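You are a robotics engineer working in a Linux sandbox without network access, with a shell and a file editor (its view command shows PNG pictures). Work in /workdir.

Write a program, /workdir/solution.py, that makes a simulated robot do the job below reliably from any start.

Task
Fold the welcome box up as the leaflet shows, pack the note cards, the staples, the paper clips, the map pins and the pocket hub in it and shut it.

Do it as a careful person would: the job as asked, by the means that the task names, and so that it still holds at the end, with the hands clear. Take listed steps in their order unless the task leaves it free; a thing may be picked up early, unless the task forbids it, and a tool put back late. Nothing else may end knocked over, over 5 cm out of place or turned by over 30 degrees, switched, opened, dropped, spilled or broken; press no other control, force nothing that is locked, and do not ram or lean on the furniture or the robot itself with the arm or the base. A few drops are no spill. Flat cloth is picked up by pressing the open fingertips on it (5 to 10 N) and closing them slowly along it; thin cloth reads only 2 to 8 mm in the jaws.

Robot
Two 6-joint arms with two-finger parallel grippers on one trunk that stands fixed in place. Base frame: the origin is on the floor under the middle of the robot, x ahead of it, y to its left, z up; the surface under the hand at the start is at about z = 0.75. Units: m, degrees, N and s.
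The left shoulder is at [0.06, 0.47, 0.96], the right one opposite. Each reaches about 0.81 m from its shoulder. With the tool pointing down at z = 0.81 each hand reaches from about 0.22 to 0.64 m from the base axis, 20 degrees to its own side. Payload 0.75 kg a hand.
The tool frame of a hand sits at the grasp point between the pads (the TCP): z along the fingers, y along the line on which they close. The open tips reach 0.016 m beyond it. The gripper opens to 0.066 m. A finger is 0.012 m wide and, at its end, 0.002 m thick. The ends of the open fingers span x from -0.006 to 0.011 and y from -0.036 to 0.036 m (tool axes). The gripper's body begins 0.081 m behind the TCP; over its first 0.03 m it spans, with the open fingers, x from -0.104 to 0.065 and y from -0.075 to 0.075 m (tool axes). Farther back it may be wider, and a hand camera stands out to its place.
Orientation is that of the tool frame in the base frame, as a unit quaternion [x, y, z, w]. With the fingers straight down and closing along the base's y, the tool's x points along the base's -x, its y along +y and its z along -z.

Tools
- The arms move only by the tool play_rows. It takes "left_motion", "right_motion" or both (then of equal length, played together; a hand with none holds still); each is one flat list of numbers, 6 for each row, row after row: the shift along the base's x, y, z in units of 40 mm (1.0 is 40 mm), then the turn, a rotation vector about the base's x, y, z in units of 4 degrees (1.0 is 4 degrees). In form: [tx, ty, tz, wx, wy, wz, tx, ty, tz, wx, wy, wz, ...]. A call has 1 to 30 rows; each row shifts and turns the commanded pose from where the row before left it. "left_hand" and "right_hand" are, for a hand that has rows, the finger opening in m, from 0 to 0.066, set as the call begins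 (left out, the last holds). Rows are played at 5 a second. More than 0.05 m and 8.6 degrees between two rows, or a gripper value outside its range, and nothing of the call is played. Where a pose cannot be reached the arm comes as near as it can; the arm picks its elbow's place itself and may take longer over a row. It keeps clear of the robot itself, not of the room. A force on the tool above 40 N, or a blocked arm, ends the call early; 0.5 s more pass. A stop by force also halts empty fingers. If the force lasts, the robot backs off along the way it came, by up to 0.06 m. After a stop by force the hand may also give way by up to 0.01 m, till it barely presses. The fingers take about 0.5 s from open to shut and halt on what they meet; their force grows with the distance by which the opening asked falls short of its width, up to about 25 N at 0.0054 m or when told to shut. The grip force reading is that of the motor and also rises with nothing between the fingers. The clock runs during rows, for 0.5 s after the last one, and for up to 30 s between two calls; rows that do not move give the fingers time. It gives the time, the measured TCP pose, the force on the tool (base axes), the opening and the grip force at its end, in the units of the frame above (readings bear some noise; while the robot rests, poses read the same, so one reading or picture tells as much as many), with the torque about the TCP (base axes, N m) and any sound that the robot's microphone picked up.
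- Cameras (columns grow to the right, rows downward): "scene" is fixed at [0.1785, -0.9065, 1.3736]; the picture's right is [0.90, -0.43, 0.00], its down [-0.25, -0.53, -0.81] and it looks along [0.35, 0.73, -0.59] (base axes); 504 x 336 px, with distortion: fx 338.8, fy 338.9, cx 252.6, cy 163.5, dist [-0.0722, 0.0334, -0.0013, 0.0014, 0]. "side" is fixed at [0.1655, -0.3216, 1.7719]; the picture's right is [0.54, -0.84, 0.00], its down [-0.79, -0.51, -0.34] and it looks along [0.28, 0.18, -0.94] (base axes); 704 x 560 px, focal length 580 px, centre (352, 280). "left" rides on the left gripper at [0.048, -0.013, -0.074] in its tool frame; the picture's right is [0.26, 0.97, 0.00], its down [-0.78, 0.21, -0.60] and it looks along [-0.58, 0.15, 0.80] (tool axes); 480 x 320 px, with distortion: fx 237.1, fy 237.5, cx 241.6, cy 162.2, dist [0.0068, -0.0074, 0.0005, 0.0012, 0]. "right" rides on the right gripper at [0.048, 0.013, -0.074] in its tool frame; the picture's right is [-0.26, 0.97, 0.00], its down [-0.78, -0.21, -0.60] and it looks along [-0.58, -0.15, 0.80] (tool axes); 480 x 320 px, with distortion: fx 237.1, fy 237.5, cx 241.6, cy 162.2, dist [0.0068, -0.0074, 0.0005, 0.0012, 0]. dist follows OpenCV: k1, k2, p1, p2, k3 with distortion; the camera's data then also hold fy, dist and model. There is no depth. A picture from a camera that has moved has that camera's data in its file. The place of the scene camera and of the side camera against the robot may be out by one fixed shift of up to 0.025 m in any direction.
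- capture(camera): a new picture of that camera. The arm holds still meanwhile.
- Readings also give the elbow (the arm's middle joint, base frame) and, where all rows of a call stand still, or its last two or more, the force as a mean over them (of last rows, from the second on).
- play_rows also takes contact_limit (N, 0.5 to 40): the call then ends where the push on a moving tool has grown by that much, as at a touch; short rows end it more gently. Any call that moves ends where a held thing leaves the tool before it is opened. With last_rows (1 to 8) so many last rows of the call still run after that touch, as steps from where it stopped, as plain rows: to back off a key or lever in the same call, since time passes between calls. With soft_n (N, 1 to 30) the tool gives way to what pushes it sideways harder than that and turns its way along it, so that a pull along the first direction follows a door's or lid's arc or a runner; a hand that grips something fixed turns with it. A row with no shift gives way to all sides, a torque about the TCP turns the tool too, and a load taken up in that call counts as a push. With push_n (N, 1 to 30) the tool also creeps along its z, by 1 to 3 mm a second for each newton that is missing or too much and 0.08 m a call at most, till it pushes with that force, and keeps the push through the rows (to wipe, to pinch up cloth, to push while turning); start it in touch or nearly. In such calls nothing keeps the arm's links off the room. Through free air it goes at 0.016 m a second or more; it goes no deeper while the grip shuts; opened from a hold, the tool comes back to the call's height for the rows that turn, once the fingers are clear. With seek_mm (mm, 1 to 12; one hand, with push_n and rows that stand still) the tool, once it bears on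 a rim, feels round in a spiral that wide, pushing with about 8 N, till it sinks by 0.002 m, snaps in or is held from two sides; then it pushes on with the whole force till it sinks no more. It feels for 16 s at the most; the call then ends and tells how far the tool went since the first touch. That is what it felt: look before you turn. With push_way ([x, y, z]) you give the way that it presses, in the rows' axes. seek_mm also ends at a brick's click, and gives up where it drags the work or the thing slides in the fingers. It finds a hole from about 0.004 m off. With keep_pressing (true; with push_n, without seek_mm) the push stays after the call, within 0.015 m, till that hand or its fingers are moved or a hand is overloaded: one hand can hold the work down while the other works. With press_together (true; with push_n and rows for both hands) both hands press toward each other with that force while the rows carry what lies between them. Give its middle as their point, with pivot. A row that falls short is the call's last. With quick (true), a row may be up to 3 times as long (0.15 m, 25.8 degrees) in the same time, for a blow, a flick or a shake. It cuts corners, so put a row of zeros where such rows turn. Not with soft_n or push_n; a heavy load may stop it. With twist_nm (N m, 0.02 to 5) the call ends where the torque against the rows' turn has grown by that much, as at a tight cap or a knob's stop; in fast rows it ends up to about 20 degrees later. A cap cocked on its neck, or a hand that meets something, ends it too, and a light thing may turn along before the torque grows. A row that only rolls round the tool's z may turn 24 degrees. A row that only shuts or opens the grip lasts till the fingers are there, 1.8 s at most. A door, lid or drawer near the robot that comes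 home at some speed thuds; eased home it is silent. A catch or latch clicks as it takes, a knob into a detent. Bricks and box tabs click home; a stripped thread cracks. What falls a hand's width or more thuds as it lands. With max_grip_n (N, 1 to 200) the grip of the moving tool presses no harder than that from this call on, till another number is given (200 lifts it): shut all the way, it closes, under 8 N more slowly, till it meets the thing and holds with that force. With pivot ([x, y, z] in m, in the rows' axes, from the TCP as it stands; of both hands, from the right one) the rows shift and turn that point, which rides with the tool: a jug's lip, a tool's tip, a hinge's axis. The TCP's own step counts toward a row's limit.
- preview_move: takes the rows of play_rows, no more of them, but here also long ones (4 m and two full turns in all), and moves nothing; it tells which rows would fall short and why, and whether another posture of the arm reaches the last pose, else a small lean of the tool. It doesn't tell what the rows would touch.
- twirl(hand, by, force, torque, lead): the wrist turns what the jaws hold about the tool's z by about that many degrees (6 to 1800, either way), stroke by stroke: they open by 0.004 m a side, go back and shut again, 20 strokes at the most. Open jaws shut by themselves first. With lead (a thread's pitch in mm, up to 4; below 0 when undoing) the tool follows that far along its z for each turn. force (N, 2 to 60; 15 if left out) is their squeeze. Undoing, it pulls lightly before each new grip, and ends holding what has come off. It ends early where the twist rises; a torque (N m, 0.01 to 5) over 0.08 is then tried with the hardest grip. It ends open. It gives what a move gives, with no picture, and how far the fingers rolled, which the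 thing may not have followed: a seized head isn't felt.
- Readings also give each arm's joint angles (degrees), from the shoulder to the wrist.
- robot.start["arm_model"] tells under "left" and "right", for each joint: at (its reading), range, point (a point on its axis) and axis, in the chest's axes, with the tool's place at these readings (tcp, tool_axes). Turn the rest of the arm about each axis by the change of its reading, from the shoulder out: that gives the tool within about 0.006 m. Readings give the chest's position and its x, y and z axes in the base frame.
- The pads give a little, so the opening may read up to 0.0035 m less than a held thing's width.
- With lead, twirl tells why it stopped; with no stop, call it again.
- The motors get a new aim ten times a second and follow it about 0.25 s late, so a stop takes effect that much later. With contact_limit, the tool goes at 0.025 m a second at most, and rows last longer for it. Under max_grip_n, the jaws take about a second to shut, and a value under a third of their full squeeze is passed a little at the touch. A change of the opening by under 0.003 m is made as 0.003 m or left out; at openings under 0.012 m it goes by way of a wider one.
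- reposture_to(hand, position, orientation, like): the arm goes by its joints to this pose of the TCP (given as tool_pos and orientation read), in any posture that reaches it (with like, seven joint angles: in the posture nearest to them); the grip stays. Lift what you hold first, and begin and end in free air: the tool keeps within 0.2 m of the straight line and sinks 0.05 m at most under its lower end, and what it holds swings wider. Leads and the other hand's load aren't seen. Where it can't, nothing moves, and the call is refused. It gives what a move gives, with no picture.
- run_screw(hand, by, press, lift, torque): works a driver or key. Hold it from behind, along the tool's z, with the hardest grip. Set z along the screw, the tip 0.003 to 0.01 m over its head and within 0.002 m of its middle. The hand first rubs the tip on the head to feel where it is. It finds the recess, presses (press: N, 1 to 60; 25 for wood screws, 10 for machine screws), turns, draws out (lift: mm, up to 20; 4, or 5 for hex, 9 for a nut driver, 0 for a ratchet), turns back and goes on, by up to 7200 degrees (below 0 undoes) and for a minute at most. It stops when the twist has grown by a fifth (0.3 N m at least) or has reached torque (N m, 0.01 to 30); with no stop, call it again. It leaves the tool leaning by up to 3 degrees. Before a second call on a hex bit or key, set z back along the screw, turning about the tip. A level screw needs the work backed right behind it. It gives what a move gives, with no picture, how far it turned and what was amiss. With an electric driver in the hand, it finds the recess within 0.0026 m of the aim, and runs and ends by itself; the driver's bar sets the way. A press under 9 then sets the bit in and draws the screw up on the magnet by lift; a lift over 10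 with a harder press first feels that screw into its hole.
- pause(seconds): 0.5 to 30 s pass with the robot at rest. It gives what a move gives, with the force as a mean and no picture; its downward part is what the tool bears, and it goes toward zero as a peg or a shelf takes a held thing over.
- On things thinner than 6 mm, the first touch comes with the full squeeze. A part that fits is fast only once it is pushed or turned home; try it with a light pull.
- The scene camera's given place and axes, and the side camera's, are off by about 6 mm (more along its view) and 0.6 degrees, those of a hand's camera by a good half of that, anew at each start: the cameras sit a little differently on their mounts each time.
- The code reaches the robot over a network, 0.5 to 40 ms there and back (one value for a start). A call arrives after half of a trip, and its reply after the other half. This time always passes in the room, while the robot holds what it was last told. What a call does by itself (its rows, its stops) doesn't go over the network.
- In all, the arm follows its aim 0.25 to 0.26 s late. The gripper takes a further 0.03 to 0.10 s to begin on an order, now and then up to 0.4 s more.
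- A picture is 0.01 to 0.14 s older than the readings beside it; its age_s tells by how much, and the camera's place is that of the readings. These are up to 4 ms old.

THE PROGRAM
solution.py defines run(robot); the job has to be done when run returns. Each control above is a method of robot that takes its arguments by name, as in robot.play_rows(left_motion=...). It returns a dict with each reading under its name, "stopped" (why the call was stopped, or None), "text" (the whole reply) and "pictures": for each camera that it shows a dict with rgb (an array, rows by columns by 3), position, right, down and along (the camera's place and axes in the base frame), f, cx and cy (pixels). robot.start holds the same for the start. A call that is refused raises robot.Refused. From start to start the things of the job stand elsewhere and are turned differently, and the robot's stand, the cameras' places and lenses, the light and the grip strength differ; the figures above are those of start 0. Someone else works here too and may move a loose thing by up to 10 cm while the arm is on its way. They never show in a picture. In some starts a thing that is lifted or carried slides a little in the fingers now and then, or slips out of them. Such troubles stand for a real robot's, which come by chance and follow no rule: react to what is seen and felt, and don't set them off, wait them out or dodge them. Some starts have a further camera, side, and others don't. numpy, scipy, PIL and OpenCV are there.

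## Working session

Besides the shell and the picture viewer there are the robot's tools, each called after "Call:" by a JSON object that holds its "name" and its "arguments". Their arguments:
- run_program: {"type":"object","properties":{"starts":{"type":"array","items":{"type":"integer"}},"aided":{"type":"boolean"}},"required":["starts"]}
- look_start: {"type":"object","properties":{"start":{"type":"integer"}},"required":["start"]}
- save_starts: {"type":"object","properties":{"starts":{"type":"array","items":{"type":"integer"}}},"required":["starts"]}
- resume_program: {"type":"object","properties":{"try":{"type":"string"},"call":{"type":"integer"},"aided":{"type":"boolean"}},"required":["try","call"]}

Start 0 reads:
t: 0.0
left_tool_pos: [0.3105, 0.1699, 1.0553]
left_orientation: [0.002, 1.0, 0.008, -0.007]
left_ft_force: [0.3, -0.7, -0.7]
left_moment: [0.01, 0.01, -0.01]
left_opening: 0.066
left_grasp_force: 0.1
left_joint angles: [50.1, 6.9, 0.0, 82.2, 0.1, 92.1, 49.8]
left_elbow: [0.1209, 0.3971, 1.2511]
right_tool_pos: [0.3336, -0.1136, 0.9778]
right_orientation: [-0.003, 1.0, -0.009, -0.007]
right_ft_force: [0.5, -0.2, 0.3]
right_moment: [0.0, 0.04, 0.02]
right_opening: 0.066
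right_grasp_force: 0.0
right_joint angles: [52.5, 19.7, 0.0, 78.9, 0.1, 82.7, 52.2]
right_elbow: [0.1559, -0.345, 1.2219]
chest position: [-0.0001, 0.0, 0.9601]
chest axes: [[1.0, 0.0, 0.0], [0.0, 1.0, 0.0], [0.0, 0.0, 1.0]]
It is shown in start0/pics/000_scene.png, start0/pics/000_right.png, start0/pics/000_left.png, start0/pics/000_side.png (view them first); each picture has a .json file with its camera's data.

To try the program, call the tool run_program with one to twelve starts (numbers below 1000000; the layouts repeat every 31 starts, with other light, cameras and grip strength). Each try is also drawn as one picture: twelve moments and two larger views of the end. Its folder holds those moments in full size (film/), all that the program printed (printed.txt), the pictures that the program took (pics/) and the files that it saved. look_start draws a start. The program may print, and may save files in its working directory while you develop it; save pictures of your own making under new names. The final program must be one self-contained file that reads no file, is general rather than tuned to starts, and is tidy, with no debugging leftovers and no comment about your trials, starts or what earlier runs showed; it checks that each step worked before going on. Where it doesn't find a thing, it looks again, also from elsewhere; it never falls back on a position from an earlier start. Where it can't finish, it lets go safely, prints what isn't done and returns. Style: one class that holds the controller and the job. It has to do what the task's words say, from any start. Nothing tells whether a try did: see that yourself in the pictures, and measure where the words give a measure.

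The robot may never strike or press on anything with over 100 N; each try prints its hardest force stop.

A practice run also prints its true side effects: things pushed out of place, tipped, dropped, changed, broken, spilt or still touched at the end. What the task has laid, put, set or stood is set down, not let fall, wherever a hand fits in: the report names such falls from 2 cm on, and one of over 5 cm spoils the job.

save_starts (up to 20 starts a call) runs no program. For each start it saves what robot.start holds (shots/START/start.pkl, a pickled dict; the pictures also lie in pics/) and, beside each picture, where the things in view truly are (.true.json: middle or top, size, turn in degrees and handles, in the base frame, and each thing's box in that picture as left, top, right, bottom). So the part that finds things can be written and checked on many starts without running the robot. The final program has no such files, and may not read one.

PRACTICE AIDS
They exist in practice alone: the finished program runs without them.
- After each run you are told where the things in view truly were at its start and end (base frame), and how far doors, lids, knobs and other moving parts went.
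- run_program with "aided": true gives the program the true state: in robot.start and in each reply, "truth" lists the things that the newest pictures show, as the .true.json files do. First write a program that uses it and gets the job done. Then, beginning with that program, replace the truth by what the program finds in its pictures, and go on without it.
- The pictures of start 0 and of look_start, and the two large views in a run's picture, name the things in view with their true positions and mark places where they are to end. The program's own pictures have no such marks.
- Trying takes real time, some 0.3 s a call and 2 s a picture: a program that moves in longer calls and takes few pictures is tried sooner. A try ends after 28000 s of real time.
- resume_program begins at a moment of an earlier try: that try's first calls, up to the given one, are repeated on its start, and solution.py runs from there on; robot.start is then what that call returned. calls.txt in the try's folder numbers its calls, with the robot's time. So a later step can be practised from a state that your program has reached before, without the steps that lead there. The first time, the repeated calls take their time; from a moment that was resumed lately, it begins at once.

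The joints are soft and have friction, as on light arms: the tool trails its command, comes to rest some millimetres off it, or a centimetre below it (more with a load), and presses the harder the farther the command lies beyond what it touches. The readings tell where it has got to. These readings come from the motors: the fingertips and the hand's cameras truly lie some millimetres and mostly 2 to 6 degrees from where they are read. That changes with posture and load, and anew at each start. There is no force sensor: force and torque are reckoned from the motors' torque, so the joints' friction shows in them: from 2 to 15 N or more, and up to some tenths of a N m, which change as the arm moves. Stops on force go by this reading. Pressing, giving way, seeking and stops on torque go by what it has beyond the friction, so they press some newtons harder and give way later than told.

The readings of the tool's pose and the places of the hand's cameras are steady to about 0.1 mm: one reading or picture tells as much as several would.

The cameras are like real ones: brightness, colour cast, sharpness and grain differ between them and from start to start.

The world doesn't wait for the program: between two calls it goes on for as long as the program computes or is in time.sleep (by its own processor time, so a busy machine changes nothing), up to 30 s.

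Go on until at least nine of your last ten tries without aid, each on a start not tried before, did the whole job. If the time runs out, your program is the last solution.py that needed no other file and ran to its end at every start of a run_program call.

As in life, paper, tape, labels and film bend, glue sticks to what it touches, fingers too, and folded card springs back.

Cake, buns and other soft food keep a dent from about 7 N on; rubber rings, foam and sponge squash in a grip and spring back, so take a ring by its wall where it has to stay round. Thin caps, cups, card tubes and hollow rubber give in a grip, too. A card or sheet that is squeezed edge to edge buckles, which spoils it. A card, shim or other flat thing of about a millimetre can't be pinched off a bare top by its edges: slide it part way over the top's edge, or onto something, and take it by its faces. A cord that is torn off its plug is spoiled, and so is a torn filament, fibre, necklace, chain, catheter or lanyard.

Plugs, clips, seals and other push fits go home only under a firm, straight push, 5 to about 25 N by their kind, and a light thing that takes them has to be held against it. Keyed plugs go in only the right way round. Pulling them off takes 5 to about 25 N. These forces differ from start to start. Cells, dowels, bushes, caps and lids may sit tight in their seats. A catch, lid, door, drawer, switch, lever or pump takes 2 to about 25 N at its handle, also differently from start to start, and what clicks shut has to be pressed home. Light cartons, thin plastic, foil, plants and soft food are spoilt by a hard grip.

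```bash
cd /workdir; ls -laR . | head -50; cat start0/pics/*.json; nproc; free -g; python3 -c "import sys,cv2,scipy,numpy;print(sys.version,cv2.__version__,scipy.__version__,numpy.__version__)"; pip list 2>/dev/null
```

```text
.:
total 16
drwxr-xr-x  4 agent agent 4096 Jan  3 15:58 .
drwxr-xr-x 22 root  root  4096 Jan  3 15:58 ..
drwxr-xr-x  2 agent agent 4096 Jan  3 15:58 pics
drwxr-xr-x  3 agent agent 4096 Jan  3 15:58 start0

./pics:
total 8
drwxr-xr-x 2 agent agent 4096 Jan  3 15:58 .
drwxr-xr-x 4 agent agent 4096 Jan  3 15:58 ..

./start0:
total 12
drwxr-xr-x 3 agent agent 4096 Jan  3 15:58 .
drwxr-xr-x 4 agent agent 4096 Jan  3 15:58 ..
drwxr-xr-x 2 agent agent 4096 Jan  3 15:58 pics

./start0/pics:
total 1148
drwxr-xr-x 2 agent agent   4096 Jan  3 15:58 .
drwxr-xr-x 3 agent agent   4096 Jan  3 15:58 ..
-rw-r--r-- 1 agent agent    273 Jan  1  1970 000_left.json
-rw-r--r-- 1 agent agent 208731 Jan  1  1970 000_left.png
-rw-r--r-- 1 agent agent    278 Jan  1  1970 000_right.json
-rw-r--r-- 1 agent agent 182065 Jan  1  1970 000_right.png
-rw-r--r-- 1 agent agent    277 Jan  1  1970 000_scene.json
-rw-r--r-- 1 agent agent 249258 Jan  1  1970 000_scene.png
-rw-r--r-- 1 agent agent    199 Jan  1  1970 000_side.json
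-rw-r--r-- 1 agent agent 507573 Jan  1  1970 000_side.png
{"position": [0.2634, 0.1561, 1.13], "right": [-0.252, 0.9676, 0.0186], "down": [0.7852, 0.1932, 0.5883], "along": [0.5656, 0.1629, -0.8084], "f": 237.1, "cx": 241.6, "cy": 162.2, "fy": 237.5, "dist": [0.0068, -0.0074, 0.0005, 0.0012, 0], "model": "radial", "age_s": 0.025}{"position": [0.2862, -0.0997, 1.0524], "right": [0.2516, 0.9676, -0.0212], "down": [0.7851, -0.1912, 0.5891], "along": [0.566, -0.1649, -0.8078], "f": 237.1, "cx": 241.6, "cy": 162.2, "fy": 237.5, "dist": [0.0068, -0.0074, 0.0005, 0.0012, 0], "model": "radial", "age_s": 0.051}{"position": [0.1785, -0.9065, 1.3736], "right": [0.9033, -0.429, 0.0], "down": [-0.2525, -0.5316, -0.8085], "along": [0.3469, 0.7303, -0.5885], "f": 338.8, "cx": 252.6, "cy": 163.5, "fy": 338.9, "dist": [-0.0722, 0.0334, -0.0013, 0.0014, 0], "model": "radial", "age_s": 0.043}{"position": [0.1655, -0.3216, 1.7719], "right": [0.5411, -0.8409, 0.0], "down": [-0.7916, -0.5094, -0.3376], "along": [0.2839, 0.1827, -0.9413], "f": 580.1, "cx": 352.0, "cy": 280.0, "age_s": 0.041}2
               total        used        free      shared  buff/cache   available
Mem:               3           0           3           0           0           3
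Swap:              0           0           0
3.13.15 (main, Aug  5 2026, 12:25:43) [GCC 15.3.0] 4.12.0 1.16.1 2.3.5
```

View /workdir/start0/pics/000_scene.png

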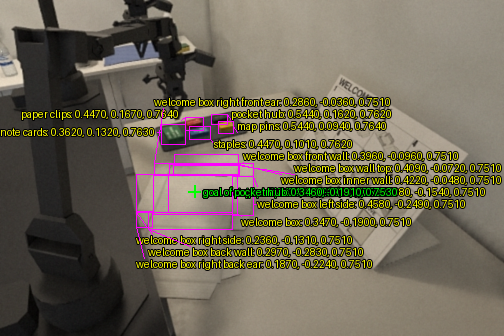

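View /workdir/start0/pics/000_side.png

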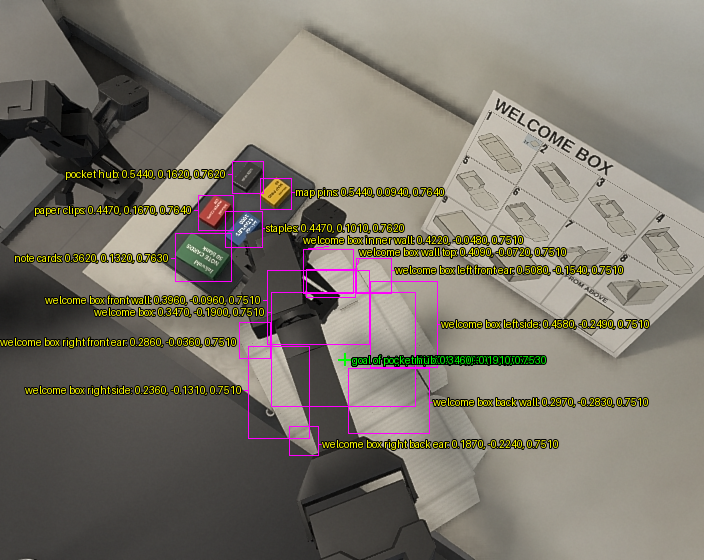

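View /workdir/start0/pics/000_left.png

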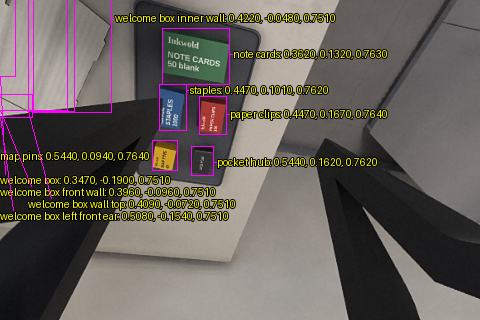

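View /workdir/start0/pics/000_right.png

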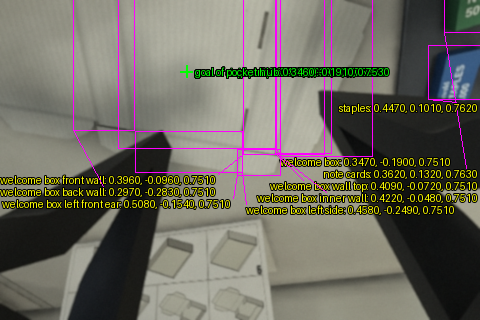

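Call:
{"name": "save_starts", "arguments": {"starts": [0,1,2,3,4,5,6,7,8,9,10,11,12,13,14,15,16,17,18,19]}}

```text
shots/0: start.pkl, pics/000_scene.true.json, pics/000_right.true.json, pics/000_left.true.json, pics/000_side.true.json
shots/1: start.pkl, pics/000_scene.true.json, pics/000_right.true.json, pics/000_left.true.json, pics/000_side.true.json
shots/2: start.pkl, pics/000_scene.true.json, pics/000_right.true.json, pics/000_left.true.json, pics/000_side.true.json
shots/3: start.pkl, pics/000_scene.true.json, pics/000_right.true.json, pics/000_left.true.json, pics/000_side.true.json
shots/4: start.pkl, pics/000_scene.true.json, pics/000_right.true.json, pics/000_left.true.json, pics/000_side.true.json
shots/5: start.pkl, pics/000_scene.true.json, pics/000_right.true.json, pics/000_left.true.json, pics/000_side.true.json
shots/6: start.pkl, pics/000_scene.true.json, pics/000_right.true.json, pics/000_left.true.json, pics/000_side.true.json
shots/7: start.pkl, pics/000_scene.true.json, pics/000_right.true.json, pics/000_left.true.json, pics/000_side.true.json
shots/8: start.pkl, pics/000_scene.true.json, pics/000_right.true.json, pics/000_left.true.json, pics/000_side.true.json
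shots/9: start.pkl, pics/000_scene.true.json, pics/000_right.true.json, pics/000_left.true.json, pics/000_side.true.json
shots/10: start.pkl, pics/000_scene.true.json, pics/000_right.true.json, pics/000_left.true.json, pics/000_side.true.json
shots/11: start.pkl, pics/000_scene.true.json, pics/000_right.true.json, pics/000_left.true.json, pics/000_side.true.json
shots/12: start.pkl, pics/000_scene.true.json, pics/000_right.true.json, pics/000_left.true.json, pics/000_side.true.json
shots/13: start.pkl, pics/000_scene.true.json, pics/000_right.true.json, pics/000_left.true.json, pics/000_side.true.json
shots/14: start.pkl, pics/000_scene.true.json, pics/000_right.true.json, pics/000_left.true.json, pics/000_side.true.json
shots/15: start.pkl, pics/000_scene.true.json, pics/000_right.true.json, pics/000_left.true.json, pics/000_side.true.json
shots/16: start.pkl, pics/000_scene.true.json, pics/000_right.true.json, pics/000_left.true.json, pics/000_side.true.json
shots/17: start.pkl, pics/000_scene.true.json, pics/000_right.true.json, pics/000_left.true.json, pics/000_side.true.json
shots/18: start.pkl, pics/000_scene.true.json, pics/000_right.true.json, pics/000_left.true.json, pics/000_side.true.json
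shots/19: start.pkl, pics/000_scene.true.json, pics/000_right.true.json, pics/000_left.true.json, pics/000_side.true.json
```

Call:
{"name": "save_starts", "arguments": {"starts": [20,21,22,23,24,25,26,27,28,29,30]}}

```text
shots/20: start.pkl, pics/000_scene.true.json, pics/000_right.true.json, pics/000_left.true.json, pics/000_side.true.json
shots/21: start.pkl, pics/000_scene.true.json, pics/000_right.true.json, pics/000_left.true.json, pics/000_side.true.json
shots/22: start.pkl, pics/000_scene.true.json, pics/000_right.true.json, pics/000_left.true.json, pics/000_side.true.json
shots/23: start.pkl, pics/000_scene.true.json, pics/000_right.true.json, pics/000_left.true.json, pics/000_side.true.json
shots/24: start.pkl, pics/000_scene.true.json, pics/000_right.true.json, pics/000_left.true.json, pics/000_side.true.json
shots/25: start.pkl, pics/000_scene.true.json, pics/000_right.true.json, pics/000_left.true.json, pics/000_side.true.json
shots/26: start.pkl, pics/000_scene.true.json, pics/000_right.true.json, pics/000_left.true.json, pics/000_side.true.json
shots/27: start.pkl, pics/000_scene.true.json, pics/000_right.true.json, pics/000_left.true.json, pics/000_side.true.json
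shots/28: start.pkl, pics/000_scene.true.json, pics/000_right.true.json, pics/000_left.true.json, pics/000_side.true.json
shots/29: start.pkl, pics/000_scene.true.json, pics/000_right.true.json, pics/000_left.true.json, pics/000_side.true.json
shots/30: start.pkl, pics/000_scene.true.json, pics/000_right.true.json, pics/000_left.true.json, pics/000_side.true.json
```

```bash
cd /workdir; ls shots/0 shots/0/pics; python3 - <<'E'
import pickle,json
d=pickle.load(open('shots/0/start.pkl','rb'))
for k,v in d.items():
    if k=='pictures':
        for c,p in v.items():
            print(c,{a:(b.shape if a=='rgb' else b) for a,b in p.items()})
    else: print(k,':',v)
for c in ['scene','side']:
    print(json.dumps(json.load(open(f'shots/0/pics/000_{c}.true.json'))))
E
```

```text
shots/0:
pics
start.pkl

shots/0/pics:
000_left.json
000_left.png
000_left.true.json
000_right.json
000_right.png
000_right.true.json
000_scene.json
000_scene.png
000_scene.true.json
000_side.json
000_side.png
000_side.true.json
stopped : None
text : t: 0.0
left_tool_pos: [0.3105, 0.1699, 1.0553]
left_orientation: [0.002, 1.0, 0.008, -0.007]
left_ft_force: [0.3, -0.7, -0.7]
left_moment: [0.01, 0.01, -0.01]
left_opening: 0.066
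left_grasp_force: 0.1
left_joint angles: [50.1, 6.9, 0.0, 82.2, 0.1, 92.1, 49.8]
left_elbow: [0.1209, 0.3971, 1.2511]
right_tool_pos: [0.3336, -0.1136, 0.9778]
right_orientation: [-0.003, 1.0, -0.009, -0.007]
right_ft_force: [0.5, -0.2, 0.3]
right_moment: [0.0, 0.04, 0.02]
right_opening: 0.066
right_grasp_force: 0.0
right_joint angles: [52.5, 19.7, 0.0, 78.9, 0.1, 82.7, 52.2]
right_elbow: [0.1559, -0.345, 1.2219]
chest position: [-0.0001, 0.0, 0.9601]
chest axes: [[1.0, 0.0, 0.0], [0.0, 1.0, 0.0], [0.0, 0.0, 1.0]]
t : 0.0
left_tool_pos : [0.3105, 0.1699, 1.0553]
left_orientation : [0.002, 1.0, 0.008, -0.007]
left_ft_force : [0.3, -0.7, -0.7]
left_moment : [0.01, 0.01, -0.01]
left_opening : 0.066
left_grasp_force : 0.1
left_joint angles : [50.1, 6.9, 0.0, 82.2, 0.1, 92.1, 49.8]
left_elbow : [0.1209, 0.3971, 1.2511]
right_tool_pos : [0.3336, -0.1136, 0.9778]
right_orientation : [-0.003, 1.0, -0.009, -0.007]
right_ft_force : [0.5, -0.2, 0.3]
right_moment : [0.0, 0.04, 0.02]
right_opening : 0.066
right_grasp_force : 0.0
right_joint angles : [52.5, 19.7, 0.0, 78.9, 0.1, 82.7, 52.2]
right_elbow : [0.1559, -0.345, 1.2219]
chest position : [-0.0001, 0.0, 0.9601]
chest axes : [[1.0, 0.0, 0.0], [0.0, 1.0, 0.0], [0.0, 0.0, 1.0]]
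scene {'position': array([ 0.1785, -0.9065,  1.3736]), 'right': array([ 0.9033, -0.429 ,  0.    ]), 'down': array([-0.2525, -0.5316, -0.8085]), 'along': array([ 0.3469,  0.7303, -0.5885]), 'f': 338.8, 'cx': 252.6, 'cy': 163.5, 'fy': 338.9, 'dist': array([-0.0722,  0.0334, -0.0013,  0.0014,  0.    ]), 'model': 'radial', 'age_s': 0.043, 'rgb': (336, 504, 3)}
right {'position': array([ 0.2862, -0.0997,  1.0524]), 'right': array([ 0.2516,  0.9676, -0.0212]), 'down': array([ 0.7851, -0.1912,  0.5891]), 'along': array([ 0.566 , -0.1649, -0.8078]), 'f': 237.1, 'cx': 241.6, 'cy': 162.2, 'fy': 237.5, 'dist': array([ 0.0068, -0.0074,  0.0005,  0.0012,  0.    ]), 'model': 'radial', 'age_s': 0.051, 'rgb': (320, 480, 3)}
left {'position': array([0.2634, 0.1561, 1.13  ]), 'right': array([-0.252 ,  0.9676,  0.0186]), 'down': array([0.7852, 0.1932, 0.5883]), 'along': array([ 0.5656,  0.1629, -0.8084]), 'f': 237.1, 'cx': 241.6, 'cy': 162.2, 'fy': 237.5, 'dist': array([ 0.0068, -0.0074,  0.0005,  0.0012,  0.    ]), 'model': 'radial', 'age_s': 0.025, 'rgb': (320, 480, 3)}
side {'position': array([ 0.1655, -0.3216,  1.7719]), 'right': array([ 0.5411, -0.8409,  0.    ]), 'down': array([-0.7916, -0.5094, -0.3376]), 'along': array([ 0.2839,  0.1827, -0.9413]), 'f': 580.1, 'cx': 352.0, 'cy': 280.0, 'age_s': 0.041, 'rgb': (560, 704, 3)}
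arm_model : {'left': {'at': [50.1, 6.94, 0.0, 82.19, 0.07, 92.14, 49.84], 'range': [[-175.0, 175.0], [-104.0, 70.0], [0.0, 0.0], [2.0, 178.0], [-175.0, 175.0], [-105.0, 126.0], [-175.0, 175.0]], 'point': [[0.06, 0.47, -0.0481], [0.06, 0.47, 0.0], [0.06, 0.47, 0.0], [0.1212, 0.3968, 0.2906], [0.2494, 0.2434, 0.2936], [0.3136, 0.1667, 0.2951], [0.312, 0.1684, 0.1904]], 'axis': [[0.0, 0.0, -1.0], [0.7672, 0.6414, 0.0], [0.0, 0.0, 0.0], [0.7672, 0.6414, 0.0], [-0.6413, 0.7671, -0.0151], [0.7672, 0.6414, -0.0012], [0.0152, -0.0162, 0.9998]], 'slides': [False, False, False, False, False, False, False], 'tcp': [0.3106, 0.1699, 0.0954], 'tool_axes': [[-0.9999, 0.0037, 0.0144], [0.0039, 0.9999, 0.0162], [-0.0144, 0.0162, -0.9998]]}, 'right': {'at': [52.48, 19.69, 0.0, 78.93, 0.07, 82.71, 52.16], 'range': [[-175.0, 175.0], [-104.0, 70.0], [0.0, 0.0], [2.0, 178.0], [-175.0, 175.0], [-105.0, 126.0], [-175.0, 175.0]], 'point': [[0.06, -0.47, -0.048], [0.06, -0.47, 0.0], [0.06, -0.47, 0.0], [0.1557, -0.3454, 0.2624], [0.2761, -0.1885, 0.2324], [0.3364, -0.1101, 0.2175], [0.3348, -0.1119, 0.1127]], 'axis': [[0.0, 0.0, 1.0], [-0.7931, 0.609, 0.0], [0.0, 0.0, 0.0], [-0.7931, 0.609, 0.0], [0.6022, 0.7842, -0.1498], [-0.793, 0.6092, 0.0011], [-0.015, -0.0176, -0.9997]], 'slides': [False, False, False, False, False, False, False], 'tcp': [0.3334, -0.1136, 0.0178], 'tool_axes': [[-0.9999, -0.0045, 0.0142], [-0.0047, 0.9998, -0.0175], [-0.0142, -0.0176, -0.9997]]}}
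{"time_s": 0.0, "things": [{"name": "welcome box", "centre": [0.347, -0.19, 0.751], "size": [0.203, 0.163, 0.003], "yaw": 152.0, "tilt": 0, "foot_top_z": [0.75, 0.753], "box": [153, 174, 237, 214]}, {"name": "note cards", "centre": [0.362, 0.132, 0.763], "size": [0.088, 0.054, 0.018], "yaw": 91.0, "tilt": 0, "foot_top_z": [0.754, 0.772], "box": [161, 124, 185, 144]}, {"name": "welcome box inside", "top": [0.346, -0.191, 0.753], "size": [0.176, 0.126], "yaw": 152.0}, {"name": "staples", "centre": [0.447, 0.101, 0.762], "size": [0.064, 0.036, 0.017], "yaw": 176.0, "tilt": 0, "foot_top_z": [0.754, 0.771], "box": [189, 126, 210, 139]}, {"name": "paper clips", "centre": [0.447, 0.167, 0.764], "size": [0.054, 0.038, 0.02], "yaw": -179.0, "tilt": 0, "foot_top_z": [0.754, 0.774], "box": [185, 117, 203, 130]}, {"name": "map pins", "centre": [0.544, 0.094, 0.764], "size": [0.048, 0.036, 0.02], "yaw": 174.0, "tilt": 0, "foot_top_z": [0.754, 0.774], "box": [218, 121, 233, 133]}, {"name": "pocket hub", "centre": [0.544, 0.162, 0.762], "size": [0.056, 0.034, 0.017], "yaw": -180.0, "tilt": 0, "foot_top_z": [0.754, 0.771], "box": [211, 114, 227, 124]}, {"name": "welcome box front wall", "centre": [0.396, -0.096, 0.751], "moves": "turns", "axis": [0.88, -0.47, 0.0], "pivot": [0.385, -0.118, 0.751], "now": -0.0, "shut_open": [90.0, 0.0], "box": [169, 164, 239, 175]}, {"name": "welcome box wall top", "centre": [0.409, -0.072, 0.751], "moves": "turns", "axis": [0.88, -0.47, 0.0], "pivot": [0.407, -0.075, 0.751], "now": -0.0, "shut_open": [90.0, 0.0], "box": [173, 163, 238, 165]}, {"name": "welcome box right front ear", "centre": [0.286, -0.036, 0.751], "handles": [[0.301, -0.018, 0.751]], "moves": "turns", "axis": [0.88, -0.47, 0.0], "pivot": [0.272, -0.061, 0.751], "now": -0.0, "shut_open":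 [90.0, 0.0], "box": [154, 163, 173, 175]}, {"name": "welcome box right side", "centre": [0.236, -0.131, 0.751], "moves": "turns", "axis": [0.47, 0.88, 0.0], "pivot": [0.257, -0.142, 0.751], "now": 0.0, "shut_open": [90.0, 0.0], "box": [136, 174, 168, 212]}, {"name": "welcome box inner wall", "centre": [0.422, -0.048, 0.751], "handles": [[0.429, -0.035, 0.751]], "moves": "turns", "axis": [0.88, -0.47, 0.0], "pivot": [0.411, -0.069, 0.751], "now": -0.0, "shut_open": [90.0, 0.0], "box": [174, 154, 238, 164]}, {"name": "welcome box back wall", "centre": [0.297, -0.283, 0.751], "moves": "turns", "axis": [-0.88, 0.47, 0.0], "pivot": [0.308, -0.262, 0.751], "now": -0.0, "shut_open": [90.0, 0.0], "box": [148, 212, 232, 229]}, {"name": "welcome box left front ear", "centre": [0.508, -0.154, 0.751], "handles": [[0.51, -0.129, 0.751]], "moves": "turns", "axis": [0.88, -0.47, 0.0], "pivot": [0.495, -0.18, 0.751], "now": -0.0, "shut_open": [90.0, 0.0], "box": [238, 163, 253, 176]}, {"name": "welcome box left side", "centre": [0.458, -0.249, 0.751], "moves": "turns", "axis": [-0.47, -0.88, 0.0], "pivot": [0.436, -0.237, 0.751], "now": 0.0, "shut_open": [90.0, 0.0], "box": [232, 176, 253, 215]}, {"name": "welcome box right back ear", "centre": [0.187, -0.224, 0.751], "handles": [[0.181, -0.244, 0.751]], "moves": "turns", "axis": [-0.88, 0.47, 0.0], "pivot": [0.199, -0.2, 0.751], "now": 0.0, "shut_open": [90.0, 0.0], "box": [136, 211, 152, 227]}]}
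{"time_s": 0.0, "things": [{"name": "welcome box", "centre": [0.347, -0.19, 0.751], "size": [0.203, 0.163, 0.003], "yaw": 152.0, "tilt": 0, "foot_top_z": [0.75, 0.753], "box": [271, 292, 415, 406]}, {"name": "note cards", "centre": [0.362, 0.132, 0.763], "size": [0.088, 0.054, 0.018], "yaw": 91.0, "tilt": 0, "foot_top_z": [0.754, 0.772], "box": [175, 233, 231, 281]}, {"name": "welcome box inside", "top": [0.346, -0.191, 0.753], "size": [0.176, 0.126], "yaw": 152.0}, {"name": "staples", "centre": [0.447, 0.101, 0.762], "size": [0.064, 0.036, 0.017], "yaw": 176.0, "tilt": 0, "foot_top_z": [0.754, 0.771], "box": [225, 211, 262, 247]}, {"name": "paper clips", "centre": [0.447, 0.167, 0.764], "size": [0.054, 0.038, 0.02], "yaw": -179.0, "tilt": 0, "foot_top_z": [0.754, 0.774], "box": [198, 195, 233, 230]}, {"name": "map pins", "centre": [0.544, 0.094, 0.764], "size": [0.048, 0.036, 0.02], "yaw": 174.0, "tilt": 0, "foot_top_z": [0.754, 0.774], "box": [260, 178, 291, 209]}, {"name": "pocket hub", "centre": [0.544, 0.162, 0.762], "size": [0.056, 0.034, 0.017], "yaw": -180.0, "tilt": 0, "foot_top_z": [0.754, 0.771], "box": [232, 161, 263, 193]}, {"name": "welcome box front wall", "centre": [0.396, -0.096, 0.751], "moves": "turns", "axis": [0.88, -0.47, 0.0], "pivot": [0.385, -0.118, 0.751], "now": -0.0, "shut_open": [90.0, 0.0], "box": [267, 270, 369, 344]}, {"name": "welcome box wall top", "centre": [0.409, -0.072, 0.751], "moves": "turns", "axis": [0.88, -0.47, 0.0], "pivot": [0.407, -0.075, 0.751], "now": -0.0, "shut_open": [90.0, 0.0], "box": [306, 269, 355, 297]}, {"name": "welcome box right front ear", "centre": [0.286, -0.036, 0.751], "handles": [[0.301, -0.018, 0.751]], "moves": "turns", "axis": [0.88, -0.47, 0.0], "pivot": [0.272, -0.061, 0.751], "now": -0.0, "shut_open":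 [90.0, 0.0], "box": [239, 322, 270, 358]}, {"name": "welcome box right side", "centre": [0.236, -0.131, 0.751], "moves": "turns", "axis": [0.47, 0.88, 0.0], "pivot": [0.257, -0.142, 0.751], "now": 0.0, "shut_open": [90.0, 0.0], "box": [248, 346, 309, 438]}, {"name": "welcome box inner wall", "centre": [0.422, -0.048, 0.751], "handles": [[0.429, -0.035, 0.751]], "moves": "turns", "axis": [0.88, -0.47, 0.0], "pivot": [0.411, -0.069, 0.751], "now": -0.0, "shut_open": [90.0, 0.0], "box": [303, 249, 353, 293]}, {"name": "welcome box back wall", "centre": [0.297, -0.283, 0.751], "moves": "turns", "axis": [-0.88, 0.47, 0.0], "pivot": [0.308, -0.262, 0.751], "now": -0.0, "shut_open": [90.0, 0.0], "box": [348, 368, 429, 433]}, {"name": "welcome box left front ear", "centre": [0.508, -0.154, 0.751], "handles": [[0.51, -0.129, 0.751]], "moves": "turns", "axis": [0.88, -0.47, 0.0], "pivot": [0.495, -0.18, 0.751], "now": -0.0, "shut_open": [90.0, 0.0], "box": [356, 258, 391, 293]}, {"name": "welcome box left side", "centre": [0.458, -0.249, 0.751], "moves": "turns", "axis": [-0.47, -0.88, 0.0], "pivot": [0.436, -0.237, 0.751], "now": 0.0, "shut_open": [90.0, 0.0], "box": [370, 281, 437, 367]}, {"name": "welcome box right back ear", "centre": [0.187, -0.224, 0.751], "handles": [[0.181, -0.244, 0.751]], "moves": "turns", "axis": [-0.88, 0.47, 0.0], "pivot": [0.199, -0.2, 0.751], "now": 0.0, "shut_open": [90.0, 0.0], "box": [289, 426, 318, 455]}]}
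```

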